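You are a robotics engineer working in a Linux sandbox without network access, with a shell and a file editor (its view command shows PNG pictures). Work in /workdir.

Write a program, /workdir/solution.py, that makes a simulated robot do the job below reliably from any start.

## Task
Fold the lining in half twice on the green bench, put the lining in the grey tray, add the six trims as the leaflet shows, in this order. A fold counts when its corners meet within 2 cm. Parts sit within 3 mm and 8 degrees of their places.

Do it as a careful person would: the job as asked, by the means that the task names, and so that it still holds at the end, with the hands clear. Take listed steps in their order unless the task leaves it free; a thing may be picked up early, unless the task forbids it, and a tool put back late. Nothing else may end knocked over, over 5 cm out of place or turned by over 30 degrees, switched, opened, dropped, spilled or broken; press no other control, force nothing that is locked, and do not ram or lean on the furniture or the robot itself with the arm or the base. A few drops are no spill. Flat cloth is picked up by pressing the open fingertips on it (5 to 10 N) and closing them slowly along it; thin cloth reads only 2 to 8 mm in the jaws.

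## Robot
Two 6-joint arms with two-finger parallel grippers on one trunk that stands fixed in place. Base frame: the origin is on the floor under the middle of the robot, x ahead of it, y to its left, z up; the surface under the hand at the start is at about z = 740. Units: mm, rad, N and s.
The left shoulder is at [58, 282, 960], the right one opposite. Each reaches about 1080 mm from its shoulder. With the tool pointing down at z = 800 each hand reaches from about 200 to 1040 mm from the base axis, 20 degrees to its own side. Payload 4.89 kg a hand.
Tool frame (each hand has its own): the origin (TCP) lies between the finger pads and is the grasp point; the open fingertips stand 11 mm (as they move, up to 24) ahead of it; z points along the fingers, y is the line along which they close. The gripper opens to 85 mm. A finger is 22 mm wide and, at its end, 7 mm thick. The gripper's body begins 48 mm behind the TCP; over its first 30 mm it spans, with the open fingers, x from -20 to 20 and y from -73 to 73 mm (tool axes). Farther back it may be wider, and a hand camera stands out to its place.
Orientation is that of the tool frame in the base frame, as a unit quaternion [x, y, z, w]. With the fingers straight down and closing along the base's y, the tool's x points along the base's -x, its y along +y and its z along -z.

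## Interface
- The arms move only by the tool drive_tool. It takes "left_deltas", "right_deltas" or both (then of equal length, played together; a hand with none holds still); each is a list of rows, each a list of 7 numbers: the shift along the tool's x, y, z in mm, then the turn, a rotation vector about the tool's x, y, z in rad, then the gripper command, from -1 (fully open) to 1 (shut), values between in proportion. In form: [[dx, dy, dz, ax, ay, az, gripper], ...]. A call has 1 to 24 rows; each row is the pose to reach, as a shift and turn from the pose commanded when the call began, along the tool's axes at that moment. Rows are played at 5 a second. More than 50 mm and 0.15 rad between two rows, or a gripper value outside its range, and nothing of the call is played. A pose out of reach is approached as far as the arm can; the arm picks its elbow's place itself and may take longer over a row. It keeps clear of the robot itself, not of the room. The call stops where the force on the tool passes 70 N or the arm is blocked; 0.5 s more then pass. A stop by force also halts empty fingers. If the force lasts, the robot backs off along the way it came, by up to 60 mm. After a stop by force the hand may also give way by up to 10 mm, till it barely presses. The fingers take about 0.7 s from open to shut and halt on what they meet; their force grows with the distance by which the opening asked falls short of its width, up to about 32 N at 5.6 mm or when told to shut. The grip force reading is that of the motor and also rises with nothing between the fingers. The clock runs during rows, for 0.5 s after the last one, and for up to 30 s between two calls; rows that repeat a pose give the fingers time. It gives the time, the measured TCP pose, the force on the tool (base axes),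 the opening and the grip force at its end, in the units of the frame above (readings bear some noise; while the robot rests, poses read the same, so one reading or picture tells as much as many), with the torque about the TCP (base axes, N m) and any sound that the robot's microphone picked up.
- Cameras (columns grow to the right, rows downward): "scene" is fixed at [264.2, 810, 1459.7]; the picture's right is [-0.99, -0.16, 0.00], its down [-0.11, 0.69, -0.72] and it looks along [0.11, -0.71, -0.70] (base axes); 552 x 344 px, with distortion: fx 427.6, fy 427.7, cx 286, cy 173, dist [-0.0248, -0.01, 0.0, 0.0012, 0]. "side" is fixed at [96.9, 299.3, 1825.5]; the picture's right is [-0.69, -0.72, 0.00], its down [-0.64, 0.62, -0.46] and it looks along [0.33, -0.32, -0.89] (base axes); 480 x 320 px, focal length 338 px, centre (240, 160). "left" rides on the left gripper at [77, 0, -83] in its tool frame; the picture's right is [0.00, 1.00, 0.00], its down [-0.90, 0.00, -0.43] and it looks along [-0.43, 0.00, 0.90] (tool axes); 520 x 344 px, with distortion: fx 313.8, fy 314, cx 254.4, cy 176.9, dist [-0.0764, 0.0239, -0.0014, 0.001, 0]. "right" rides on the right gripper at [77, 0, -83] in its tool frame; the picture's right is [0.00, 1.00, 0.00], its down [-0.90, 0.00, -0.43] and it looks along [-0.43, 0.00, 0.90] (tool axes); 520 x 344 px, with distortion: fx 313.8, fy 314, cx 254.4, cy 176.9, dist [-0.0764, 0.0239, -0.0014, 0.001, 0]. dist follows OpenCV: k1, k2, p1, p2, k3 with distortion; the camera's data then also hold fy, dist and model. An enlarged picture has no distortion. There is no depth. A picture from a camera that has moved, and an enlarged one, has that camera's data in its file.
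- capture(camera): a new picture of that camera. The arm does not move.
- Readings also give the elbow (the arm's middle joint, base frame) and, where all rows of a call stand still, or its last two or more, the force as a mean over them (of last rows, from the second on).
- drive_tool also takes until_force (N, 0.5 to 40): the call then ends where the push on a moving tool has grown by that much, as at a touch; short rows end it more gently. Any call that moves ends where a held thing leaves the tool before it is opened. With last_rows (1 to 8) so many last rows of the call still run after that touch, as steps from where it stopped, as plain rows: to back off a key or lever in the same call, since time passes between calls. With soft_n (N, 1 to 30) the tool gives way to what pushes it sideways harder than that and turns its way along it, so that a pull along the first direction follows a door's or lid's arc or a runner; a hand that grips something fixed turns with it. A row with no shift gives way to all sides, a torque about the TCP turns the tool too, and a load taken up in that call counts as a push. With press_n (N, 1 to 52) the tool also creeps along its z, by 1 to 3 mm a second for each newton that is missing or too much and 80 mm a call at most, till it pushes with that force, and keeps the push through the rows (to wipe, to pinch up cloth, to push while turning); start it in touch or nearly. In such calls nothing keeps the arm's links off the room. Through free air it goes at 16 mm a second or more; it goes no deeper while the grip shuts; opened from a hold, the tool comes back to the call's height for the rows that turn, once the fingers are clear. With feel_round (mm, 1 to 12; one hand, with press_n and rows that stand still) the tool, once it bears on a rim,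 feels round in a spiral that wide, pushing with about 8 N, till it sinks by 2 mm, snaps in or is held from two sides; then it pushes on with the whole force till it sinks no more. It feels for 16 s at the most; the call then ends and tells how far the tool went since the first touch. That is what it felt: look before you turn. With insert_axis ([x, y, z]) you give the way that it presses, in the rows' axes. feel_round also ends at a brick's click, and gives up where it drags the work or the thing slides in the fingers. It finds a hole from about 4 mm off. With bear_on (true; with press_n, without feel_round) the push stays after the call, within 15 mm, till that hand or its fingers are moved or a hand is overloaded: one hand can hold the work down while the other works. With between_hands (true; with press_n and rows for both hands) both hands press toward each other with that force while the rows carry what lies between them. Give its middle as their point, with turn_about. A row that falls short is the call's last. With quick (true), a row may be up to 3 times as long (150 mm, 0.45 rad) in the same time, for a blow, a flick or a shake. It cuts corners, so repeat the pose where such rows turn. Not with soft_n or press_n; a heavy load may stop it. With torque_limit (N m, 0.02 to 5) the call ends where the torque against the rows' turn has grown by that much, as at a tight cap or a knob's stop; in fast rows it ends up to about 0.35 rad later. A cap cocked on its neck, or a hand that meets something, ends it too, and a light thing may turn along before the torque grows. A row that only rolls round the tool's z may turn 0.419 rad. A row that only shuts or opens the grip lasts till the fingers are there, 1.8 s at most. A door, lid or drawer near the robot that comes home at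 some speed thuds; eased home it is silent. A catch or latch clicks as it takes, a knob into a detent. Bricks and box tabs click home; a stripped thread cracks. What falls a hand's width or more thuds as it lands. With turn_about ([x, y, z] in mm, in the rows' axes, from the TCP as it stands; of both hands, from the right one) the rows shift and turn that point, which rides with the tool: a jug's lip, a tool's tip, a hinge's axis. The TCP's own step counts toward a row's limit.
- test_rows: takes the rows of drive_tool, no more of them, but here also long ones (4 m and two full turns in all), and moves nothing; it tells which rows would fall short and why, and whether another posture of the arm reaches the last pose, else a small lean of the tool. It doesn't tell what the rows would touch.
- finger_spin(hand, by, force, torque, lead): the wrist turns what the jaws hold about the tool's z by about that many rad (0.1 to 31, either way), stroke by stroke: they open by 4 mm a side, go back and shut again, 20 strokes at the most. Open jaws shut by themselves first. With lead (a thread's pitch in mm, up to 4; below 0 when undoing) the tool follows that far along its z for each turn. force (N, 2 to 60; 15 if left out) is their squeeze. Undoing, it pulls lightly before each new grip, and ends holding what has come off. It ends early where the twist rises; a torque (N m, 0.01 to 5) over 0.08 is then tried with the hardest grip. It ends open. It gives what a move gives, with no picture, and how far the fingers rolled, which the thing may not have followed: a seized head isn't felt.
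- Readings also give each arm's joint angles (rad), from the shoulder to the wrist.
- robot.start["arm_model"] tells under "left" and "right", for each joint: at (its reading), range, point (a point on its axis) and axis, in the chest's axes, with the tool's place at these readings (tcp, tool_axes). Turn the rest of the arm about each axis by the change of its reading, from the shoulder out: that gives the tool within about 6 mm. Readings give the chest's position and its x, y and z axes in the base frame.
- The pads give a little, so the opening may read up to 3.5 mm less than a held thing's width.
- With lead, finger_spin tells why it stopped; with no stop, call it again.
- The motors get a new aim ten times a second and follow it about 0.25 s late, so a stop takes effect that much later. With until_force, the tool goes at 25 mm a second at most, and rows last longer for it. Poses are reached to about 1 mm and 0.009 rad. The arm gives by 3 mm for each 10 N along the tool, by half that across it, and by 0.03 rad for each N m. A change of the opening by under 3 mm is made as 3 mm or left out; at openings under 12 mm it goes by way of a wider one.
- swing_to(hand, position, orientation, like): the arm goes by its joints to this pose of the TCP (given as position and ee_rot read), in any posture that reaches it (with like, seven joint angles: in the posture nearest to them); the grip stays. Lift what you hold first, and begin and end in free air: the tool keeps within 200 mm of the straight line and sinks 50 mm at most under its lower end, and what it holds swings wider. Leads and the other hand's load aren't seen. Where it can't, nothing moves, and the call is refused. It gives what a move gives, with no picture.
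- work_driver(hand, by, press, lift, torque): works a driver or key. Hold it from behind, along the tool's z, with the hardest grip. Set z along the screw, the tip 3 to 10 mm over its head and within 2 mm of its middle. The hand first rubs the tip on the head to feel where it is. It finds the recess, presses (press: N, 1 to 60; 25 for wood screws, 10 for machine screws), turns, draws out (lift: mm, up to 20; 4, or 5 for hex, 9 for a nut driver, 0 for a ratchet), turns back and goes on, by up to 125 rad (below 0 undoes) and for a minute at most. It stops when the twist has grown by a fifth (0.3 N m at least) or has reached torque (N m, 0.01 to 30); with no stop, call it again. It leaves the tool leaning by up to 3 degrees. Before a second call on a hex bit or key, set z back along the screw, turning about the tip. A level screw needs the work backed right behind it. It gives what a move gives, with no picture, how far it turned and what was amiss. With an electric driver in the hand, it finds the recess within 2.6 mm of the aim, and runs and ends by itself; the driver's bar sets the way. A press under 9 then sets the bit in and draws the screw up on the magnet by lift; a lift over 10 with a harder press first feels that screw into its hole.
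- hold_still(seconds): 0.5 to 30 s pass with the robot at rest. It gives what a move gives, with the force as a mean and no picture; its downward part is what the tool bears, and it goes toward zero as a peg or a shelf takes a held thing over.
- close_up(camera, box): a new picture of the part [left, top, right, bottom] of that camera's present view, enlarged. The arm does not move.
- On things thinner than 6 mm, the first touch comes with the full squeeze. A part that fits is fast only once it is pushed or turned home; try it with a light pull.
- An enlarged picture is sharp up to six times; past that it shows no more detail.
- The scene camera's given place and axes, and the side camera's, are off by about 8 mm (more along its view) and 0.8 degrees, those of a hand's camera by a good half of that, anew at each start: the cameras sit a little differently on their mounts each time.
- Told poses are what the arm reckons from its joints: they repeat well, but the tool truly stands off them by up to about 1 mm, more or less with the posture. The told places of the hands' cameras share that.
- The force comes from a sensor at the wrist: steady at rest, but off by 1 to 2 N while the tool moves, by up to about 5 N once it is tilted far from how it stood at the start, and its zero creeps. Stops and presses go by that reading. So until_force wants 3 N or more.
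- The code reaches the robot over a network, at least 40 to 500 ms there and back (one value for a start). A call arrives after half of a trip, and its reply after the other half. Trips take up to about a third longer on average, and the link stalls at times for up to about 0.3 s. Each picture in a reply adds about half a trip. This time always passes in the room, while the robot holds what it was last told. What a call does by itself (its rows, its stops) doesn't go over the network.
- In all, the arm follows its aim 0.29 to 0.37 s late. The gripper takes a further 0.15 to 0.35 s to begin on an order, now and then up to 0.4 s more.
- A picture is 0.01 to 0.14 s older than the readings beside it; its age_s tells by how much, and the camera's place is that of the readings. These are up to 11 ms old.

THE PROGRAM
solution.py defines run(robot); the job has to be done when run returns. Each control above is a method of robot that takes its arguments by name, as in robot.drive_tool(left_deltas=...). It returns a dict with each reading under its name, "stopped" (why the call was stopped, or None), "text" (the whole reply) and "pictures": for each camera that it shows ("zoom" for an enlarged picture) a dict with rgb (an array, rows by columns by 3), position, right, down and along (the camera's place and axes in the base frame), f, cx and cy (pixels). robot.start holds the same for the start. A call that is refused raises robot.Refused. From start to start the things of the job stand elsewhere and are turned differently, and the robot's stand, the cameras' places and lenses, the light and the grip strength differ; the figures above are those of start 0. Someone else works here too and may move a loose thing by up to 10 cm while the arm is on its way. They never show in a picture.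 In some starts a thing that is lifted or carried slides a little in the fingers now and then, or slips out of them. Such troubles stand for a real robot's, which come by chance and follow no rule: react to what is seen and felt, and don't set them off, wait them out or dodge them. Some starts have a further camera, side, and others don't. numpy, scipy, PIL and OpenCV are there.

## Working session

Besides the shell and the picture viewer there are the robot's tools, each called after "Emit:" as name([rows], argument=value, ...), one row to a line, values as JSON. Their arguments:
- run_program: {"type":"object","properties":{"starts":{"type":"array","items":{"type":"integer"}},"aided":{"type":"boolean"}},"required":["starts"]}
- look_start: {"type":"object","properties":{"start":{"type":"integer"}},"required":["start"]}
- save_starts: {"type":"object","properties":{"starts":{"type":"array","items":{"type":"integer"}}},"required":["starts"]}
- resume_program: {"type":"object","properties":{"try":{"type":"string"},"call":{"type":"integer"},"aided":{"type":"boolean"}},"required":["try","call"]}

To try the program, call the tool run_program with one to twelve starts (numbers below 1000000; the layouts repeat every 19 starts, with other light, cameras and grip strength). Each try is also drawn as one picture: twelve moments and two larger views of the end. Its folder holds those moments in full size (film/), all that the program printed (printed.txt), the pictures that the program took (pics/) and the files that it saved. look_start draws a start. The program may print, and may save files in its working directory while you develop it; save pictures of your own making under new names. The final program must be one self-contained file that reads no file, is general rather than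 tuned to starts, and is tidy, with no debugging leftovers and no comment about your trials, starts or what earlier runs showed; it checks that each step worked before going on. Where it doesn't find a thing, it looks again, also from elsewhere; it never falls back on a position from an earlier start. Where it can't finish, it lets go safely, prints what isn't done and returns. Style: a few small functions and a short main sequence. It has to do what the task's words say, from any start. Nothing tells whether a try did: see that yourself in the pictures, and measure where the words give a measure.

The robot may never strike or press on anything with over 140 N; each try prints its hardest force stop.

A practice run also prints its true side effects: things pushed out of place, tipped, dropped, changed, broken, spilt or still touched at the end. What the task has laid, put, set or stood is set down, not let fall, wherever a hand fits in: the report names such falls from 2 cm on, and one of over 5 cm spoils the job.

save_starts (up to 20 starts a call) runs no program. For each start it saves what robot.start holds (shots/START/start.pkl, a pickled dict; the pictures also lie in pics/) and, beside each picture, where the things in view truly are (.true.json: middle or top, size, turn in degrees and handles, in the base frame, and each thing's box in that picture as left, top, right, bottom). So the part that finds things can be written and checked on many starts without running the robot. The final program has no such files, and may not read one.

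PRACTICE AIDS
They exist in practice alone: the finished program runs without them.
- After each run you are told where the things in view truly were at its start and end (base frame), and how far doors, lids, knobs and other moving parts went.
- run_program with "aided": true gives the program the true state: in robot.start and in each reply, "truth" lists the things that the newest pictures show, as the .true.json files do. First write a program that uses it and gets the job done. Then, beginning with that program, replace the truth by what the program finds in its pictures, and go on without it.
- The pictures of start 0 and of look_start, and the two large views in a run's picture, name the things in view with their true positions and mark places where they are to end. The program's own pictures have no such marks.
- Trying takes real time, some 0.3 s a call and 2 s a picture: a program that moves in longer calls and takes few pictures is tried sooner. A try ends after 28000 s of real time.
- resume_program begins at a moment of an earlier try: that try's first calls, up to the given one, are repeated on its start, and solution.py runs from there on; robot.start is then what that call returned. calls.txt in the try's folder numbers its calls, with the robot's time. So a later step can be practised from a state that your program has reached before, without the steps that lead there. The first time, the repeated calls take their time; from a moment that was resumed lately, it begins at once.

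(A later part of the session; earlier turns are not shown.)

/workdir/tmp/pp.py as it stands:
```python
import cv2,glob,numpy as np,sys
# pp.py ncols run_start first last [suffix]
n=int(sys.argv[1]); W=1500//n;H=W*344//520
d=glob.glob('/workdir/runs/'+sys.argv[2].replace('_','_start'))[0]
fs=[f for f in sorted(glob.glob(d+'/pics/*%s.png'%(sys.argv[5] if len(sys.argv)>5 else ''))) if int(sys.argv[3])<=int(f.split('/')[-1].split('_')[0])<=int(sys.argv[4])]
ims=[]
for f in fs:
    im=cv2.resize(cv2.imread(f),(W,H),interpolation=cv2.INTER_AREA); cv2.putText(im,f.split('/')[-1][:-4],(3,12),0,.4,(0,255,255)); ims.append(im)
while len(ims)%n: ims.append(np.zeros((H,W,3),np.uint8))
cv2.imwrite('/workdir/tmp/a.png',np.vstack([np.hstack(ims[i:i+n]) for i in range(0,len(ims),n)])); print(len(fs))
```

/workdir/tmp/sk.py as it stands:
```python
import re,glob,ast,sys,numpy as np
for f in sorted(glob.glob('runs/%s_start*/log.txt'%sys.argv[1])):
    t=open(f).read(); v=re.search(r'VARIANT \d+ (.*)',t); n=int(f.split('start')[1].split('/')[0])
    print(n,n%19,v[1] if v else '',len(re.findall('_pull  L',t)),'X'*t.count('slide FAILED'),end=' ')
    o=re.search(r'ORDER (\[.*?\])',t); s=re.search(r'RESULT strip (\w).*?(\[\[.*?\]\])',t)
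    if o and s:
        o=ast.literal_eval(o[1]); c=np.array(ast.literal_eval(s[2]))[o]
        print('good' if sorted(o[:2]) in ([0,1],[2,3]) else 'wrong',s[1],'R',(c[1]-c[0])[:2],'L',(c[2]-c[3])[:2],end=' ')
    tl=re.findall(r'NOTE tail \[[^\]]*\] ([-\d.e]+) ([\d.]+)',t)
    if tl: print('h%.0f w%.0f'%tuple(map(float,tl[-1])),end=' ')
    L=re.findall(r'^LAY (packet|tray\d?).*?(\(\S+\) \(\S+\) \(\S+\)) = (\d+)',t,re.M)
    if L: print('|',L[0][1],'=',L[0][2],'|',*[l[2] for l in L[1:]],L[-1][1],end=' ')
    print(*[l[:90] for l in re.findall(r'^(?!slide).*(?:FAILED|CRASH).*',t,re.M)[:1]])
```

```bash
cd /workdir && cat dev/p7_trims.py
```

```text
# ---------------------------------------------------------------- adding the trims

# In the leaflet's order: the trim, its seat on the tray, the height of the peg or pocket there.
KIT = [(shape, np.array(seat[:2], float), seat[2])
       for shape, seat in zip((WEBBING, CONE, ZIP_TAPE, BOBBIN, BOBBIN, BUCKLE), PEGS + [(*POCKET, 8)])]
GRIP_DEPTH = {WEBBING: 20, CONE: 38, ZIP_TAPE: 19, BOBBIN: 10, BUCKLE: 8.5}
SURE = {WEBBING: 0.45, CONE: 0.25, ZIP_TAPE: 0.45, BOBBIN: 0.45, BUCKLE: 0.33}
LEAFLET = np.array([(172 + 0.57 * z, y, z - 17) for z in range(0, 200, 15) for y in range(-390, 40, 15)])
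STOWED = np.array([COMPARTMENT + (x, y, 35) for x, y in grid((-75, 76), (-75, 76), 25)])


def clearance(place, axes, opening, cloud):
    """How near the left gripper and its camera come to any of those points."""
    seen = (cloud - place) @ axes
    back = reach_of_fingers(opening) - seen[:, 2]
    thick = np.interp(back, [35, 45, 95, 105], [11, 20, 20, 45])
    wide = np.interp(back, [0, 30, 45, 75], [opening / 2 + 8, opening / 2 + 14, opening / 2 + 32, opening / 6 + 60])
    gaps = np.max([np.abs(seen[:, 0]) - thick, np.abs(seen[:, 1]) - wide, -back], 0)
    return min(gaps.min(), np.linalg.norm(seen - CAMERA_AT, axis=1).min() - 35)


def strain(place, axes, opening, cloud):
    """The cost of a pose for the left arm: out of its easy reach, near to things, or turned far."""
    centre, forearm, _ = wrist('left', place, axes)
    out, rolled = centre[:2] - SHOULDER['left'], abs(twist('left', place, axes))
    misses = [285 - np.linalg.norm(out), np.linalg.norm(out) - 850, 240 - abs(leftward(unit(out)) @ centre[:2]),
              850 - forearm[2], 3 * (rolled - 140), BENCH + 45 - (place + axes @ CAMERA_AT)[2]]
    return 10 * np.maximum(misses, 0).sum() + 6 * max(10 - clearance(place, axes, opening, cloud), 0) + rolled / 15


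def easiest(rig, options):
    """Of options that begin with (cost, place, axes), the cheapest one that the left arm can reach from above."""
    for option in sorted(options, key=lambda option: option[0])[:40]:
        place, axes = option[1:3]
        if rig.reaches('left', rig.route('left', place - 50 * axes[:, 2] + 60 * Z, axes) + [(place - 3 * Z, axes)]):
            return option
    raise Failed('a place is out of reach')


def two_looks(rig, target):
    """A whole and an enlarged picture of the target from either side."""
    return zip(*[(rig.look_at('left', target, 270, roll=roll), rig.look('left', [135, 95, 375, 255])) for roll in (25, -25)])


def find_tray(rig):
    """The tray, and its grey as the left camera sees it."""
    for target in ([500, 120], [460, 0], [460, 240]):
        rig.rise(['left'], TRAVEL - 150)
        tray = tray_in([rig.look_at('left', at(target, BENCH), 500)])
        if tray.score > 0.25:
            views, _ = two_looks(rig, tray.point([80, 0, 20]))
            tray.refine(views, (2, 2, 1, 0, 0, 0.5))
            plate = views[0].pixels(tray.point([[(57, y, 0) for y in range(0, 120, 5)]]))
            tray.grey = np.median(sample(views[0].rgb, plate)[0], 0)
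            if tray.score > 0.3:
                return tray
    raise Failed('the tray was not found')


def fixtures(tray, placed):
    """Points on the tray, the leaflet behind it, the lining and the trims that are in their places."""
    trims = [at(seat, shape.height) + shape.edges.mean(1) for shape, seat, _ in placed]
    return tray.point(np.vstack([TRAY.edges.mean(1), LEAFLET, STOWED, *trims]))


def sighted(views, shape, place, axes):
    return max((Sighting(views, shape, place, axes, doubt) for doubt in ((3, 3, 4, 7, 7, 4), (2, 2, 3, 4, 4, 3))),
               key=lambda trim: trim.score)


def blot_out(view, tray, placed):
    """Paints over the trims that are in their places, so that none is taken for a loose one."""
    for shape, seat, _ in placed:
        hull = [at(seat + (shape.width / 2 + 6) * bearing(angle), z) for angle in range(0, 360, 30) for z in (0, shape.height + 2)]
        cv2.fillConvexPoly(view.rgb, cv2.convexHull(np.int32(view.pixels(tray.point(hull)))), (200, 170, 40))
    return view


def find_trim(rig, shape, tray, placed):
    """A loose trim of that shape, points on all that stands near it, and spots on the bare bench."""
    for aside, toppled in ((240, shape is CONE), (0, shape is CONE), (240, True), (0, True), (520, True), (-300, True)):
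        rig.rise(['left'], TRAVEL - 150)
        views = [blot_out(rig.look_at('left', tray.point([x, aside, 0]), 450), tray, placed) for x in (110, -70)]
        own = grid((-300, 300), (aside - 140, aside + 220), 4)
        spots = tray.point(np.c_[own, 0 * own[:, 0]])[(own[:, 0] < 170) | (own[:, 1] > 60), :2]
        spots = spots[spots[:, 0] > 220]
        for guess in trims_in(views, shape, tray.grey, spots, toppled)[:3]:
            if guess.score < 0.7 * SURE[shape]:
                break
            trim = sighted(list(two_looks(rig, guess.middle))[1], shape, guess.place, guess.axes)
            note('guess', guess, trim)
            if trim.score > SURE[shape] * (0.8 if trim.tilt > 45 and shape is BOBBIN else 1) and all(np.linalg.norm(trim.middle - tray.point([*seat, 5])) > 12 for _, seat, _ in placed):
                near = spots[np.linalg.norm(spots - trim.middle[:2], axis=1) < 130]
                others = [other.cloud() for kind in SURE for other in trims_in(views, kind, tray.grey, near, kind is CONE)[:2]
                          if other.score > SURE[kind] + 0.05 and np.linalg.norm(other.middle - trim.middle) > 22]
                return trim, np.vstack([fixtures(tray, placed)] + others), bare_spots(views, trim.middle[:2])
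    raise Failed(f'the {shape.name} was not found')


def bare_spots(views, near):
    """Spots with room on the bare bench within the left hand's easy reach, the nearest first."""
    origin, size = np.array([200., -500.]), np.array([600., 1300.])
    bare = np.any([ndimage.binary_opening(is_bench(view.plan(origin, size, BENCH, 4.))) for view in views], 0)
    spots = np.argwhere(ndimage.distance_transform_edt(ndimage.binary_closing(bare)) > 17)[::7] * 4 + origin
    spots = spots[np.abs(np.linalg.norm(spots - SHOULDER['left'], axis=1) - 560) < 200]
    return spots[np.argsort(np.linalg.norm(spots - near, axis=1))]


def outside(cloud, middle, shape):
    """The points that do not belong to a peg or pocket which holds such a trim there."""
    return cloud[np.linalg.norm(cloud[:, :2] - middle[:2], axis=1) > (10 if shape.round else 42)]


def grasps(trim):
    """The (cost, place, axes, width) of the ways to take a trim; with no cost it can go straight to its seat."""
    shape = trim.shape
    if trim.tilt > 45:
        tip, past = heading(trim.up), min(0.4 * shape.height, 16)
        for lean in (55, 45, 20, 0, -20):
            tips = trim.middle + Z * max(3, 2 + bearing(abs(lean)) @ [past, 11] - shape.width / 2)
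            for axes in (tool(tip, -lean), tool(tip + 180, lean)):
                yield 100 - lean, tips + axes[:, 2] * (past - reach_of_fingers(shape.width)), axes, shape.width + 4 * (shape is CONE)
        return
    for yaw in range(0, 360, 10 if shape.round else 90):
        crosswise = not shape.round and yaw % 180 == 0
        width = 64 if crosswise else shape.width
        for lean in range(-50, 51, 10):
            axes = trim.axes @ tool(yaw, lean)
            tips = trim.point([0, 0, 11 * np.sin(np.radians(abs(lean))) - GRIP_DEPTH[shape]])
            yield 40 * crosswise + 30 * bool(lean) + abs(lean), tips - axes[:, 2] * reach_of_fingers(width), axes, width


def pick_up(rig, trim, cloud, tried):
    """Takes the trim in the left hand; tells its pose in the tool's frame, and whether it can go straight to its seat."""
    def cost(extra, place, axes, width):
        again = sum(abs(axes[:, 1] @ closing) > 0.85 for closing in tried)
        return extra + 50 * again + 20 * abs(axes[2, 1]) + strain(place, axes, min(width + 14, OPEN), cloud)

    shape, cloud = trim.shape, outside(cloud, trim.middle, trim.shape)
    _, place, axes, width, extra = easiest(rig, [(cost(*grasp), *grasp[1:], grasp[0]) for grasp in grasps(trim)])
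    note('grasp', extra, _, heading(axes[:, 1]) - 90, clearance(place, axes, width + 14, cloud))
    over = place - axes[:, 2] * (GRIP_DEPTH[shape] + 25)
    rig.opening['left'] = min(width + 14, OPEN)
    rig.move({'left': rig.route('left', over + 70 * Z, axes) + [(over, axes)]})
    again = Sighting([rig.look('left')], shape, trim.place, trim.axes, (1.5, 1.5, 1, 2, 2, 2))
    note('again', again, again.place - trim.place)
    if again.score < 0.6 * SURE[shape] or np.linalg.norm(again.place - trim.place) > 6:
        raise Failed(f'the {shape.name} has been moved')
    tried.append(axes[:, 1])
    rig.go('left', place, axes, until_force=5)
    short = rig.place('left')[2] - place[2]
    if short > GRIP_DEPTH[shape] * 0.6:
        raise Failed(f'the fingers could not get round the {shape.name}')
    if rig.touched():
        rig.shift(['left'], -1.5 * axes[:, 2])
    rig.grip(['left'], width + 6, width, width - 6, 0, 0)
    note('gripped', short, rig.gap('left'))
    if abs(rig.gap('left') + 1 - width) > 6:
        raise Failed(f'the {shape.name} is not in the fingers')
    tried.clear()
    return (axes.T @ (trim.place - rig.place('left')) * [1, 0, 1], axes.T @ trim.axes), extra == 0 and short < 3


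def in_hand(rig, view, shape, hold):
    """How the trim sits in the tool's frame: as it was taken, unless the picture shows that it has slid."""
    if rig.gap('left') < shape.width - 8:
        raise Failed(f'the {shape.name} has slipped out of the fingers')
    place, axes = rig.place('left'), rig.axes('left')
    top, turned = place + axes @ hold[0], axes @ hold[1]
    trim = max((Sighting([view], shape, top, turned, doubt) for doubt in ((1, 1, 1, 2, 2, 1), (3, 3, 3, 7, 7, 3))),
               key=lambda seen: seen.score)
    moved = np.array([trim.place - top, trim.point([0, 0, -shape.height]) - top + turned[:, 2] * shape.height])
    slid = np.linalg.norm(np.cross(moved, unit(top - view.place)), axis=1).max()
    note('inhand', trim, axes.T @ (trim.place - place), hold[0], np.degrees(axes.T @ trim.up)[:2], slid)
    if slid < (1.8 if shape.round else 3.5) and np.linalg.norm(moved[0]) < 7:
        return hold
    pitch = np.degrees(np.cross(turned[:, 2], trim.up) @ axes[:, 1])
    return axes.T @ (trim.place - place) * [1, 0, 1], turn(Y, pitch) @ hold[1]


def carrying(hold, place, axes):
    """The tool's pose that brings the held trim to that pose."""
    turned = axes @ hold[1].T
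    return place - turned @ hold[0], turned


def carry(rig, shape, place, axes, cloud):
    """Takes the held trim to that pose of the tool, no higher than what stands on the way makes needful."""
    start = rig.place('left')
    way = start[:2] + np.linspace(0, 1, 40)[:, None] * (place - start)[:2]
    aside = np.linalg.norm(cloud[:, None, :2] - way, axis=2).min(1)
    below = max(shape.height - GRIP_DEPTH[shape], shape.width / 4) + FINGERS
    tops = cloud[:, 2] + np.interp(aside - shape.width / 2, [20, 30, 110, 120], [below + 10, -15, -45, -300])
    level = max(tops.max(), start[2] + 25, place[2])
    rig.go('left', at(start, level), step=25)
    rig.move({'left': rig.route('left', at(place, level), axes) + [(place, axes)]}, step=25)


def let_go(rig, width):
    rig.grip(['left'], *[min(width + more, OPEN) for more in (0, 4, 4, 4)])
    rig.shift(['left'], -35 * rig.axes('left')[:, 2], step=12)
    rig.shift(['left'], 50 * Z)


def give_up_hold(rig):
    """After a mishap: lowers whatever the left hand still holds until it stands, and draws the hand back."""
    with suppress(Failed):
        if rig.opening['left'] == 0 and rig.gap('left') > 6:
            rig.go('left', at(rig.place('left'), BENCH + 20), until_force=4)
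    with suppress(Failed):
        if rig.place('left')[2] < BENCH + 130:
            let_go(rig, max(rig.gap('left'), rig.opening['left'] - 4))


def set_aside(rig, shape, hold, cloud, spots):
    """Sets the held trim on the bare bench, upright if the hand can turn it so, to be taken afresh."""
    gap, options = rig.gap('left'), []
    upright = hold[1][2, 2] < -0.6
    for spot in spots[:40]:
        for yaw in range(0, 360, 15) if upright else [90]:
            axes = turn(Z, yaw) @ (np.eye(3) if upright else turn(Y, 90) @ turn(Z, heading(hold[1][2, :2])).T)
            place, axes = carrying(hold, at(spot, BENCH + (shape.height if upright else shape.width / 2 + 4)), axes)
            cost = strain(place, axes, gap + 12, cloud) + np.linalg.norm(spot - spots[0]) / 10
            options.append((cost + 8 * Rotation.from_matrix(axes @ rig.axes('left').T).magnitude(), place, axes))
    cost, place, axes = easiest(rig, options)
    note('aside', cost, place, axes[:, 2], heading(axes[:, 1]) - 90)
    carry(rig, shape, place + 30 * Z, axes, cloud)
    if rig.go('left', place - 8 * Z, axes, until_force=4):
        rig.shift(['left'], 0.5 * Z)
    let_go(rig, gap + 6)


def put_on_seat(rig, shape, seat, rise, tray, hold, cloud):
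    """Lowers the held trim on to its peg or into its pocket; tells whether it went home."""
    def pose(height):
        return carrying(hold, tray.point([*seat, shape.height + height]), tray.axes @ turn(Z, yaw))

    def home():
        return rig.place('left')[2] < pose(5.5)[0][2]

    around, options = outside(cloud, tray.point([*seat, 0]), shape), []
    for yaw in range(0, 360, 10 if shape.round else 180):
        options.append((strain(*pose(0), shape.width + 7, around), *pose(0), yaw))
    yaw = easiest(rig, options)[3]
    note('seat', heading(pose(0)[1][:, 1]) - 90, clearance(*pose(0), shape.width + 11, around))
    carry(rig, shape, *pose(rise + 18), cloud)
    for _ in range(3):
        rig.wait()
        view = rig.look('left')
        hold = in_hand(rig, view, shape, hold)
        before = tray.point([*seat, 0])
        tray.refine([view], (0.8, 0.8, 0, 0, 0, 0.2))
        note('tray', tray, tray.point([*seat, 0]) - before)
        rig.go('left', *pose(rise + 4), step=10)
        rig.go('left', *pose(-1), until_force=6)
        note('down2', rig.place('left') - pose(0)[0], rig.force('left'), rig.touched())
        for feeling in ({}, {'feel_round': 4}):
            if not home():
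                rig.drive({'left': [[0] * 7] * 14}, press_n=9, **feeling)
                note('felt', feeling, rig.place('left') - pose(0)[0], rig.force('left'))
        if home() and rig.gap('left') > shape.width - 8:
            let_go(rig, shape.width + 2)
            return True
        rig.go('left', at(rig.place('left'), pose(rise + 18)[0][2]), step=10)
    return False


def seated(rig, shape, seat, tray):
    """Whether such a trim sits properly on that seat; the pictures also tell where the tray is now."""
    rig.rise(['left'], TRAVEL - 200)
    whole, enlarged = two_looks(rig, tray.point([*seat, shape.height / 2]))
    tray.refine(whole, (2, 2, 0.3, 0, 0, 0.7))
    if tray.score < 0.25:
        vars(tray).update(vars(find_tray(rig)))
        whole, enlarged = two_looks(rig, tray.point([*seat, shape.height / 2]))
    trim = sighted(enlarged, shape, tray.point([*seat, shape.height]), tray.axes)
    off = trim.place - tray.point([*seat, shape.height])
    note('seated', tray, trim, off, half_turn(heading(trim.axes[:, 0]) - heading(tray.axes[:, 0])))
    sure = SURE[shape] * (0.8 if shape.round else 1.1)      # the empty pocket has a buckle's outline
    return trim.score > sure and np.linalg.norm(off[:2]) < 3 and abs(off[2]) < 2.8 and trim.tilt < 7


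def add_trim(rig, tray, placed):
    """Puts the next trim after those `placed` in its place."""
    shape, seat, rise = KIT[len(placed)]
    tried, offered = [], False
    for _ in range(12):
        try:
            if offered and seated(rig, shape, seat, tray):
                return
            offered = False
            trim, cloud, spots = find_trim(rig, shape, tray, placed)
            hold, offered = pick_up(rig, trim, cloud, tried)
            if not (offered and put_on_seat(rig, shape, seat, rise, tray, hold, cloud)):
                offered = False
                set_aside(rig, shape, hold, cloud, spots)
        except Failed as e:
            note('failed', e)
            give_up_hold(rig)
    raise Failed(f'the {shape.name} could not be put in its place')
```

```bash
cd /workdir && cat dev/e59.py dev/e63.py dev/e64.py; cat tmp/off.py tmp/pick.py; ls runs | grep -E "^(087|089|090|091)" | tr '\n' ' '; cat dev/mk
```

```text
_ff, _sf, _pit, _run, _at = first_fold, second_fold, put_in_tray, run, add_trim
_fl = find_lining; _stage = ['']; _ends = [None]
def first_fold(rig, bench, ends):
    tlog('RESULT flat'); _ends[0] = (tcorners(), ends); r = _ff(rig, bench, ends); _stage[0] = 'strip'; return r
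def second_fold(*a):
    r = _sf(*a); _stage[0] = 'packet'; return r
def find_lining(rig, *a):
    r = _fl(rig, *a)
    if _stage[0] == 'strip': tlog('RESULT strip ' + str(is_strip(r)) + str(r.size)); order(*_ends[0])
    if _stage[0] == 'packet': layers('packet ' + _short(r).split('[\'')[0], r.ahead); tlog('RESULT packet')
    _stage[0] = ''
    return r
_note = note
def note(tag, *a):
    if tag == 'stowed': layers(f'tray{a[1] or ""} ' + _short(a[0]).split('[\'')[0], a[0].ahead); tlog(f'RESULT tray{a[1] or ""}')
    else: _note(tag, *a)
def add_trim(rig, tray, placed):
    _at(rig, tray, placed); log('RESULT', KIT[len(placed)][0].name, rig.state['clock'])
_sv = survey
def survey(rig):
    b = _sv(rig); keep(rig, b); log('site', b.site, 'spot', b.spot, 'wall', b.wall); return b
trace('find_lining', 'first_fold', 'raise_end', 'take_corners', 'second_fold', 'put_in_tray', 'survey', 'put_down', 'opening_pull', 'towing_pull', 'fold_lining', 'stow_lining', 'add_trim', 'find_tray', state=('pinch', 'slide'))
def run(robot):
    try: _run(robot)
    except Exception:
        import traceback; log('RESULT CRASH', traceback.format_exc()[-600:])
CAP[0] = 1100
def slide2(rig, start, end, yaw=0, force=7, opening=0, trail=0, steps=False):
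    axes = turn(X, trail) @ tool(yaw)
    rig.opening['right'] = opening
    rig.move({'right': [by_tips(at(start, BENCH + height), axes) for height in (160, 40)]})
    rig.go('right', *by_tips(at(start, BENCH + 4 + 8 * abs(np.sin(np.radians(trail)))), axes), step=10)
    if steps:
        rig.press({'right': [[0] * 6 + [opening]] * 6}, force); log(st(rig, ['right']))
        for k in range(12):
            rig.drive({'right': [[*at((end - start) / 12, 0) @ axes, 0, 0, 0, opening]]}); log(st(rig, ['right']), rig.state['right_ft_torque'], rig.state['right_joint angles'])
        rig.shift(['right'], 60 * Z); return
    shares = [0] * 3 + [*np.linspace(0, 1, 2 + int(np.linalg.norm(end - start) / 13))]
    shifts = [at((end - start) * share, 0) for share in shares] + [at(end - start, 40)]
    rig.press({'right': [[*shift @ axes, 0, 0, 0, opening] for shift in shifts]}, force)
    rig.shift(['right'], 40 * Z)
def run(robot):
    rig = Rig(robot); bench = restore(rig, '088_701')
    L = find_lining(rig, np.array([417., -218.])); log(_short(L))
    for kw in (dict(steps=True), dict(force=4), dict(yaw=90), dict(opening=25), dict(trail=12), dict(trail=-12)):
        a = L.edge(L.middle + [-40, 0], -Y[:2]) + [0, 22]; log('TRY', kw, a)
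        try: slide2(rig, a, a + [0, -165], **kw)
        except Failed: log('FAILED'); put_down(rig)
        L = find_lining(rig, L.middle + [0, -100]); log(_short(L))
        a = L.edge(L.middle + [10, 0], Y[:2]) + [0, -22]
        if a[1] < -130:
            try: slide2(rig, a, np.array([420, -80]))
            except Failed: log('FAILED'); put_down(rig)
            L = find_lining(rig, L.middle + [0, 130]); log(_short(L))
_ml = middle_line; _fw = folding_ways; _sk = [0, 0]
def folding_ways(lining): return _fw(lining)[::-1]
def middle_line(lining, ahead):
    e = _ml(lining, ahead)
    return e and {'left': e['left'] + _sk[0] * ahead, 'right': e['right'] + _sk[1] * ahead}
def add_trim(*a): pass
_run3 = run
def run(robot):
    _sk[:] = variant([(-1, 6), (1, 10), (-3, 4)], 'e64'); _run3(robot)
import json,glob,sys,numpy as np,cv2
sys.path.insert(0,'/workdir')
src=''.join(open(f).read() for f in sorted(glob.glob('/workdir/dev/p[0-9]_*.py')))
def note(*a): pass
exec(src)
def pic(f):
    j=json.load(open(f[:-4]+'.json')); j={k:(np.array(v) if isinstance(v,list) else v) for k,v in j.items()}
    j['rgb']=cv2.imread(f)[...,::-1].copy(); return j
def load(run):
    d='/workdir/runs/'+run.replace('_','_start')
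    fs={h:[f for f in sorted(glob.glob(d+'/pics/*_%s.png'%h)) if not f.split('/')[-1].startswith('000')] for h in HANDS}
    fix={h:mount_error([pic(f) for f in fs[h][:6]]) for h in HANDS}
    bench=Bench([View(pic(f),fix['left']) for f in fs['left'][:6]]+[View(pic(f),fix['right']) for f in fs['right'][:8]])
    return fs,fix,bench
import cv2,glob,numpy as np,sys
# pick.py ncols run_start:sNNN,sNNN ... 
n=int(sys.argv[1]); W=min(1500//n,520);H=W*344//520; ims=[]
for a in sys.argv[2:]:
    r,ids=a.split(':'); d=sorted(glob.glob('/workdir/runs/'+r.replace('_','_start')+'*'))[-1]
    for i in ids.split(','):
        x=glob.glob(d+'/s%03d_*.png'%int(i))[0]
        im=cv2.resize(cv2.imread(x),(W,H),interpolation=cv2.INTER_AREA); cv2.putText(im,r+' '+x.split('/')[-1][:-4],(3,12),0,.4,(0,255,255)); ims.append(im)
while len(ims)%n: ims.append(np.zeros((H,W,3),np.uint8))
cv2.imwrite('/workdir/tmp/a.png',np.vstack([np.hstack(ims[i:i+n]) for i in range(0,len(ims),n)]))
087_start601 087_start602 087_start603 087_start604 087_start605 087_start606 087_start607 087_start608 087_start609 087_start610 087_start620 087_start639 089_start701 090_start701 091_start715 091_start734 091_start753 091_start772 091_start791 091_start810 091_start829 091_start848 091_start867 #!/bin/bash
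cd /workdir; f=""; for n in "$@"; do f="$f dev/$n.py"; rm -f tmp/count_$n; done; cat dev/p[0-9]_*.py dev/dbg.py $f > solution.py; python3 -m py_compile solution.py; date
python3 /workdir/dev/check.py
```

```bash
cd /workdir && cat dev/dbg.py; ls runs/087_start601 | head -80 | tr '\n' ' '; python3 tmp/sk.py 087
```

```text
import pickle, time, functools, os
np.set_printoptions(precision=1, suppress=True, linewidth=200)
_log = open('log.txt', 'a'); _t0 = time.time(); _n = [0]; _calls = [0]; _rig = [None]
def log(*a): print(*a, file=_log, flush=True)
def truth(name, state=None):
    return [t for t in (state or _last[0]).get('truth') or [] if t['name'] == name]
_last = [{}]; CAP = [420]
def st(rig, hands=HANDS):
    return ' '.join(f"{h[0]}{rig.place(h)} F{rig.force(h)} g{rig.gap(h)}/{rig.state[h + '_grip_force']}" for h in hands)
class _Robot:
    def __init__(s, r): s._r = r; s.start = _last[0] = r.start; s.Refused = r.Refused
    def __getattr__(s, k):
        def f(**kw):
            _calls[0] += 1
            if _calls[0] > CAP[0]: raise SystemExit('calls')
            r = getattr(s._r, k)(**kw)
            if r.get('truth'): _last[0] = r
            if k in ('capture', 'close_up'):
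                _n[0] += 1
                cam = kw['camera']
                pickle.dump({'r': r, 'fix': _rig[0].fix.get(cam) if _rig[0] else None, 'hand': cam}, open(f's{_n[0]:03d}_{cam[0]}.pkl', 'wb'))
                cv2.imwrite(f's{_n[0]:03d}_{cam[0]}.png', next(iter(r['pictures'].values()))['rgb'][:, :, ::-1])
            elif k != 'test_rows':
                extra = [l for l in r['text'].split('\n') if not any(w in l for w in ('_position', '_ee_rot', '_force', '_torque', '_gap', 'joint', 'elbow', 'chest', 'clock', 'mean force', 'stops so far', 'hardest press'))]
                extra = [l[:260] for l in extra + [l for l in r['text'].split('\n') if 'short' in l or 'reach' in l or 'other arm' in l] if 'stopped in' not in l]
                if r.get('stopped') or extra: log(f"    !call {_calls[0]} {k} {[(a, b) for a, b in kw.items() if 'deltas' not in a]} stopped={str(r.get('stopped'))[:75]} {extra}")
            return r
        return f
_init = Rig.__init__
def _rinit(s, robot):
    _init(s, _Robot(robot)); _rig[0] = s
Rig.__init__ = _rinit
def _short(a):
    if isinstance(a, (Rig, Bench)): return ''
    if isinstance(a, Corner): return f'C{a.place} d{a.doubt:.1f}'
    if isinstance(a, Lining):
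        t = truth('lining')
        return f"L area {a.area / 9.6e4:.2f} c{a.centre} size{a.size} fill {a.fill:.3f} rot {heading(a.ahead):.0f} {[_short(c) for c in a.corners()[:4]]}" + (f" TRUE {[[int(x) for x in c] for c in t[0]['own_corners']]} open {t[0]['lies_open']}" if t else '')
    if isinstance(a, dict): return str({k: _short(v) for k, v in a.items()})
    if isinstance(a, (tuple, list)): return '(' + ' '.join(_short(v) for v in a) + ')'
    if isinstance(a, np.ndarray) and a.size > 6: return ''
    if isinstance(a, float): return f'{a:.1f}'
    if hasattr(a, '__dict__'): return type(a).__name__ + str({k: _short(v) for k, v in a.__dict__.items() if isinstance(v, (float, int, str, np.ndarray)) and np.size(v) < 7})
    return str(a)
def trace(*names, state=()):
    for name in names + tuple(state):
        def wrap(f, name=name):
            def g(*a, **k):
                c = _calls[0]
                try: r = f(*a, **k)
                except Failed as e: log(f'{name} FAILED {e}'); raise
                rig = _rig[0]
                log(f"[{c}-{_calls[0]} s{_n[0]} t{rig.state['clock']:.0f} r{time.time() - _t0:.0f}] {name} {' '.join(_short(x) for x in a)} {_short(k) if k else ''} -> {_short(r) if r is not None else ''}", st(rig) if name in state else '')
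                return r
            return g
        if name in globals(): globals()[name] = wrap(globals()[name])
def keep(rig, bench, **more):
    pickle.dump(dict(fix=rig.fix, bench=bench.__dict__, **more), open('keep.pkl', 'wb'))
def restore(rig, run):
    import glob
    k = pickle.load(open((glob.glob(f'/workdir/runs/{run}/keep.pkl') + glob.glob(f'/workdir/keeps/{run}/keep.pkl'))[0], 'rb'))
    rig.fix = k['fix']; b = Bench.__new__(Bench); b.__dict__.update(k['bench'])
    for h in HANDS: rig.opening[h] = 0. if rig.state[h + '_grip_force'] > 8 else rig.gap(h)
    return b
def variant(table, name):
    import fcntl
    with open(f'/workdir/tmp/count_{name}', 'a+') as f:
        fcntl.flock(f, fcntl.LOCK_EX); f.seek(0); n = len(f.read()); f.write('x')
    v = table[n % len(table)]; log('VARIANT', n, v); return v
def tcorners():
    return np.array(truth('lining')[0]['own_corners'])
def tlog(tag):
    t = truth('lining')[0]; c = tcorners()
    log(tag, [[int(x) for x in p] for p in c], 'sides', [int(np.linalg.norm(c[i] - c[i - 1])) for i in range(4)], 'open', t['lies_open'], 'top', t['top_z'], {k: v for k, v in t.items() if k not in ('name', 'centre', 'corners', 'top_z', 'own_corners', 'lies_open', 'box')})

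def spread():
    c = tcorners(); return int(max(np.linalg.norm(a - b) for a in c for b in c))
def rel(tag):
    c = tcorners(); log('REL', tag, [[int(x) for x in p] for p in c - c.mean(0)], 'at', c.mean(0).astype(int), 'spread', spread(), 'top', truth('lining')[0]['top_z'])
TN = {'webbing roll': 'small webbing roll', 'thread cone': 'small thread cone', 'zip tape roll': 'zip tape roll', 'bobbin': 'wound bobbin', 'buckle': 'strap buckle', 'tray': 'grey tray'}
def _sight(s):
    t = [t for t in truth(TN[s.shape.name]) if 'centre' in t]
    t = min(t, key=lambda t: np.linalg.norm(t['centre'] - s.middle)) if t else None
    return f"<{s.shape.name[:3]} {s.score:.2f} {s.middle} t{s.tilt:.0f}" + (f" err{s.middle - t['centre']} t{t['tilt']}" + (f" y{heading(s.axes[:, 0]):.1f}/{t['yaw'] + 90}>" if s.shape is TRAY else '>') if t else ' unseen>')
def note(tag, *a):
    rig = _rig[0]
    if tag in ('guess', 'grasp', 'again', 'gripped', 'inhand', 'aside', 'seat', 'tray', 'down2', 'felt', 'seated', 'failed'):
        return log(f"  [{_calls[0]} s{_n[0]} t{rig.state['clock']:.0f}] {tag}", *[_sight(x) if isinstance(x, Sighting) else round(x, 2) if isinstance(x, float) else ' | '.join(l for l in x.split('\n') if not re.match(r'(left|right|chest|clock)', l))[:400] if isinstance(x, str) else x for x in a])
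    if tag in ('free', 'pressed'): log('  NOTE', tag, st(rig))
    elif tag == 'stage': layers(a[0])
    elif tag == 'leg': log('  NOTE', tag, st(rig, ['right']))
    elif tag == 'step':
        rig.look('left'); rel(f'{a[0]} ' + st(rig, ['left']))
    elif tag == 'spine':
        rig.look('left'); rel('spine ' + st(rig, ['left']))
    elif tag == 'edge': rel(f'edge {a[0]} ' + st(rig, ['right']))
    elif tag == 'hang':
        rig.look('left'); log('  NOTE hang', [[int(x) for x in c - rig.tips('left') * [1, 0, 1]] for c in tcorners()])
    elif tag in ('held', 'down'):
        rig.look('left'); c = tcorners(); k = np.argsort(np.linalg.norm(c - rig.tips('left'), axis=1))
        log('  NOTE', tag, [(c[i] - rig.tips('left')) @ rig.axes('left') for i in k[:2]], st(rig))
    else: log('  NOTE', tag, *a, 'TRUE', [[int(x) for x in p] for p in tcorners()] if truth('lining') else '')
def layout(robot):
    import json, glob
    mine = {t['name']: np.array(t['centre']) for t in robot.start['truth'] if 'centre' in t}
    def far(n):
        things = json.load(open(glob.glob(f'/workdir/shots/{n}/**/*scene*.true.json', recursive=True)[0]))['things']
        return sum(np.linalg.norm(mine[t['name']] - t['centre']) for t in things if t['name'] in ('lining', 'zip tape roll') and t['name'] in mine)
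    return min(range(19), key=far)
def survey_left(rig):
    park(rig, *HANDS)
    pictures = [rig.look_at('left', np.array(target, float), *how).picture for target, *how in SURVEY]
    rig.fix['left'] = mount_error(pictures); pickle.dump(dict(fix=rig.fix), open('keep.pkl', 'wb'))
    return [View(p, rig.fix['left']) for p in pictures]
_order = []
def layers(tag, ahead=None, hand='left'):
    """offsets of L2, L3, L4 from L1 in the frame (ahead, leftward)"""
    rig = _rig[0]
    if ahead is None: rig.look(hand); ahead = bearing(heading(rig.axes(hand)[:, 1]) - 90)
    if not truth('lining'): return log('LAY', tag, 'unseen')
    c = tcorners(); R = np.c_[ahead, leftward(ahead)]
    if not _order:
        b = int(np.argmin(c[:, 2])); n = sorted([(b + 1) % 4, (b + 3) % 4], key=lambda j: c[j, 2])
        _order.extend([b, n[0], (b + 2) % 4, n[1]])
    d = (c[_order][:, :2] - c[_order[0], :2]) @ R
    log('LAY', tag, *['(%d,%d)' % tuple(np.round(p)) for p in d[1:]], '=', spread(), 'z', (c[_order, 2] - 740).astype(int), 'L1', ((c[_order[0], :2] - rig.tips(hand)[:2]) @ R).astype(int), 'g', rig.gap(hand), 'F', rig.force(hand))
def order(flat, ends):
    """L1..L4 from the flat lining: near right, far right, far left, near left"""
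    side = unit(ends['left'] - ends['right']); mid = (ends['left'] + ends['right']) / 2
    u, v = (flat[:, :2] - mid) @ -leftward(side), (flat[:, :2] - mid) @ side
    _order[:] = [int(np.argmax(a * u + b * v)) for a, b in ((-1, -1), (1, -1), (1, 1), (-1, 1))]
    log('ORDER', _order, 'heading', round(heading(side) - 90))
calls.txt film film.png keep.pkl log.txt pics printed.txt s001_l.pkl s001_l.png s002_l.pkl s002_l.png s003_l.pkl s003_l.png s004_l.pkl s004_l.png s005_l.pkl s005_l.png s006_l.pkl s006_l.png s007_r.pkl s007_r.png s008_r.pkl s008_r.png s009_r.pkl s009_r.png s010_r.pkl s010_r.png s011_r.pkl s011_r.png s012_r.pkl s012_r.png s013_r.pkl s013_r.png s014_r.pkl s014_r.png s015_r.pkl s015_r.png s016_r.pkl s016_r.png s017_r.pkl s017_r.png s018_r.pkl s018_r.png s019_r.pkl s019_r.png s020_r.pkl s020_r.png s021_r.pkl s021_r.png s022_r.pkl s022_r.png s023_r.pkl s023_r.png s024_r.pkl s024_r.png s025_r.pkl s025_r.png s026_l.pkl s026_l.png s027_r.pkl s027_r.png s028_l.pkl s028_l.png s029_l.pkl s029_l.png s030_l.pkl s030_l.png s031_l.pkl s031_l.png s032_l.pkl s032_l.png s033_l.pkl s033_l.png s034_r.pkl s034_r.png s035_l.pkl s035_l.png s036_l.pkl s036_l.png s037_l.pkl 601 12  9 X wrong T R [4 9] L [5 8] h4 w117 | (4,10) (-10,-11) (-1,7) = 24 | 38 36 36 33 (2,15) (-5,15) (1,33) 
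602 13  10  good T R [-1 -7] L [  4 -11] h20 w112 | (-1,-5) (-9,-3) (-3,-3) = 9 | 19 11 10 (0,2) (-8,0) (2,3) 
603 14  12 XXXX good T R [ 5 -7] L [ 7 -2] h7 w109 | (3,-5) (3,2) (6,2) = 8 | 17 11 9 (4,-1) (7,4) (7,5) 
604 15  9  good T R [ 2 -1] L [ 4 -6] h17 w113 | (1,0) (-12,-16) (-8,-19) = 20 | 21 22 (1,5) (-9,-15) (-2,-9) 
605 16  10  good T R [ 0 -3] L [ 5 -6] h13 w114 | (-1,-1) (-8,-1) (-2,-1) = 8 | 7 7 7 (-1,3) (-7,3) (-4,3) 
606 17  12  good T R [ 3 -9] L [ 4 -7] h9 w110 | (1,-5) (-2,-1) (3,1) = 6 | 14 10 8 7 (3,-2) (-1,-1) (4,5) 
607 18  9  good T R [ 7 -8] L [ 6 -7] h5 w111 | (5,-6) (1,-2) (7,-1) = 7 | 32 21 17 16 (5,-1) (4,0) (15,7) 
608 0  10  good T R [ 1 -2] L [ 5 -8] h16 w110 | (1,2) (-9,4) (-4,0) = 10 | 8 7 8 8 (-1,2) (-8,3) (-2,3) 
609 1  7  good T R [ 5 -2] L [5 0] h7 w110 | (5,-3) (5,7) (6,7) = 10 | 24 18 12 9 (5,0) (4,2) (5,8) 
610 2  11 X good T R [  5 -12] L [ 4 -9] h12 w111 | (5,-9) (-2,-7) (6,-7) = 10 | 10 7 6 6 (4,2) (-1,5) (4,4) 
620 12  9 X wrong T R [3 6] L [2 4] h15 w113 | (2,6) (-9,-7) (3,9) = 19 | 33 17 11 11 (0,10) (-10,5) (-4,10) 
639 12  10  good T R [ 1 -1] L [ 8 -7] h16 w110 | (1,0) (-6,0) (1,0) = 7 | 10 8 7 6 (1,4) (-4,3) (2,4) 
```

```bash
cd /workdir && grep -E "opening_pull|towing_pull|FAILED|slide|!call" runs/087_start601/log.txt | cut -c1-330 | head -40; python3 tmp/pp.py 4 087_601 15 26
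```

```text
[51-51 s16 t72 r75] opening_pull  L area 0.29 c[ 446.3 -505.3] size[202.  183.9] fill 0.751 rot -30 ['C[ 512.8 -591.2] d1.0', 'C[ 425.6 -398.3] d1.1', 'C[ 413.8 -587.8] d2.9', 'C[ 351.9 -469.4] d4.0'] TRUE [[404, -528, 741], [350, -473, 741], [394, -463, 773], [513, -596, 741]] open 0.28 ()  -> [[ 434.8 -432.6]
[51-55 s16 t84 r99] slide  [ 434.8 -432.6] [ 423.7 -222.9]  ->  l[ 447.7  380.2 1080.5] F[ 0.1 -0.8  0. ] g85.1/0.0 r[ 423.2 -223.2  840. ] F[-0.2  0.5 -0.7] g0.0/21.7
[59-59 s17 t88 r104] opening_pull  L area 0.52 c[ 433.5 -368.7] size[232.5 297.4] fill 0.722 rot 36 ['C[ 566.1 -455.1] d0.9', 'C[ 286.1 -384.1] d1.0', 'C[ 416.8 -197.4] d1.0', 'C[ 377.9 -510.7] d2.2'] TRUE [[408, -499, 741], [285, -387, 741], [376, -263, 743], [568, -459, 741]] open 0.51 ([ 423.7 -222.9])  -> [[ 542.8 -436.4]
[59-63 s17 t99 r120] slide  [ 542.8 -436.4] [ 656.2 -518.5]  ->  l[ 447.7  380.2 1080.4] F[-0.1 -0.9 -0.3] g85.1/0.0 r[ 656.  -518.3  838.2] F[-0.5  0.3 -0.3] g0.0/18.2
[67-67 s18 t104 r125] opening_pull  L area 0.78 c[ 495.5 -430.4] size[291.4 320.9] fill 0.798 rot 21 ['C[ 322.8 -335.7] d0.7', 'C[ 530.7 -255.5] d1.2', 'C[ 684.  -536.6] d1.4', 'C[ 393.5 -570.5] d1.6'] TRUE [[404, -565, 741], [321, -338, 741], [482, -316, 742], [685, -539, 748]] open 0.75 ([ 423.7 -222.9] [ 656.2 -518.5])  -> [[
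[67-71 s18 t114 r139] slide  [ 523.6 -279.2] [ 543.  -201.6]  ->  l[ 447.7  380.2 1080.5] F[0.2 0.2 0.4] g85.1/0.0 r[ 543.  -201.8  839.1] F[-0.2  0.1 -0.7] g0.0/19.9
[75-75 s19 t119 r144] opening_pull  L area 0.85 c[ 506.2 -371.3] size[312.  311.3] fill 0.836 rot 17 ['C[ 338.  -258.3] d0.9', 'C[ 552.7 -185.7] d1.2', 'C[ 413.9 -544.1] d1.2', 'C[ 708.5 -457.3] d1.7'] TRUE [[414, -548, 741], [337, -260, 741], [495, -238, 741], [709, -461, 749]] open 0.82 ([ 656.2 -518.5] [ 543.  -201.6])  -> [[
[75-79 s19 t128 r156] slide  [ 425.  -523.6] [ 396.6 -576.4]  ->  l[ 448.   379.9 1080.4] F[ 0.7 -0.1 -0.2] g85.1/0.0 r[ 396.1 -575.6  839.2] F[-0.5  0.6 -0.3] g0.0/21.8
[83-83 s20 t134 r165] towing_pull  L area 0.86 c[ 483.5 -411. ] size[316.6 311.6] fill 0.833 rot 17 ['C[ 318.8 -288.2] d0.9', 'C[ 390.3 -587.9] d1.1', 'C[ 533.1 -227.9] d1.2', 'C[ 687.3 -496.6] d1.6'] TRUE [[390, -592, 741], [317, -290, 741], [473, -279, 742], [688, -499, 748]] open 0.83 [ 0.3 -1. ]  -> [[ 402.5 -564.1]
    !call 86 drive_tool [('press_n', 7)] stopped=stopped in row 13 (right hand): the force on the tool passed its limit at 7 []
slide FAILED a hand met something
[92-92 s21 t156 r188] opening_pull  L area 0.86 c[ 483.6 -417.7] size[313.2 313.1] fill 0.837 rot 20 ['C[ 312.7 -303.4] d0.9', 'C[ 399.5 -600.6] d0.9', 'C[ 525.9 -232.8] d1.2', 'C[ 689.5 -494.8] d1.4'] TRUE [[400, -606, 741], [311, -305, 741], [468, -287, 742], [690, -498, 747]] open 0.82 ([ 543.  -201.6] [ 396.6 -576.4])  -> [[
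[92-96 s21 t166 r203] slide  [ 515.8 -254.4] [ 538.5 -188.2]  ->  l[ 447.8  380.1 1080.5] F[ 0.  -0.6  0.5] g85.1/0.0 r[ 538.5 -188.4  839. ] F[-0.2 -0.1  0.4] g0.0/20.7
[100-100 s22 t171 r211] towing_pull  L area 0.86 c[ 501.6 -359.9] size[312.4 311.2] fill 0.847 rot 18 ['C[ 332. -244.] d0.8', 'C[ 412.8 -539. ] d0.9', 'C[ 546.6 -173.4] d1.4', 'C[ 706.1 -443.1] d1.5'] TRUE [[413, -543, 741], [331, -246, 741], [488, -226, 742], [706, -446, 748]] open 0.83 [ 0.3 -0.9]  -> [[ 425.9 -515.7]
[100-104 s22 t184 r228] slide  [ 425.9 -515.7] [ 441.7 -684.9]  ->  l[ 447.8  380.3 1080.4] F[ 0.   0.2 -0.1] g85.1/0.1 r[ 442.3 -684.2  839.7] F[-0.1 -0.4  0. ] g0.0/20.0
[108-108 s23 t189 r234] opening_pull  L area 0.85 c[ 480.4 -497.7] size[316.3 312.8] fill 0.829 rot 30 ['C[ 291.4 -417.4] d0.9', 'C[ 430.9 -693.5] d1.0', 'C[ 486.6 -308.4] d1.4', 'C[ 697.9 -531.1] d1.5'] TRUE [[431, -698, 741], [290, -420, 741], [439, -371, 742], [699, -534, 748]] open 0.83 ([ 538.5 -188.2] [ 441.7 -684.9])  -> 
[108-112 s23 t199 r250] slide  [ 480.3 -331.4] [ 490.7 -262.2]  ->  l[ 448.   380.2 1080.7] F[0.4 0.4 0.8] g85.1/0.1 r[ 491.  -262.9  839.8] F[-0.5  0.   0.2] g0.0/21.3
[116-116 s24 t204 r257] towing_pull  L area 0.86 c[ 486.3 -436.8] size[314.1 311.4] fill 0.844 rot 29 ['C[ 431.6 -629.7] d0.8', 'C[ 297.5 -356.2] d0.9', 'C[ 496.  -244.7] d1.2', 'C[ 702.8 -478.6] d1.6'] TRUE [[432, -634, 741], [296, -358, 741], [448, -307, 742], [703, -482, 748]] open 0.83 [0.9 0.5]  -> [[ 485.9 -271.8]
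[116-120 s24 t215 r270] slide  [ 485.9 -271.8] [ 513.7 -155.1]  ->  l[ 448.   380.1 1080.7] F[0.2 0.  0.8] g85.1/0.0 r[ 513.1 -155.5  839.7] F[-0.4  0.3  0.1] g0.0/19.2
    !call 213 drive_tool [] stopped=stopped in row 4 (left hand): the held thing left the tool; the commanded p []
    !call 250 drive_tool [('until_force', 6)] stopped=stopped in row 1 (left hand): the force on the tool changed by as much as w []
    !call 294 drive_tool [('until_force', 4)] stopped=stopped in row 1 (left hand): the force on the tool changed by as much as w []
    !call 325 drive_tool [('until_force', 6)] stopped=stopped in row 2 (left hand): the force on the tool changed by as much as w []
    !call 497 drive_tool [('until_force', 4)] stopped=stopped in row 1 (left hand): the force on the tool changed by as much as w []
    !call 528 drive_tool [('until_force', 6)] stopped=stopped in row 1 (left hand): the force on the tool changed by as much as w []
3
```

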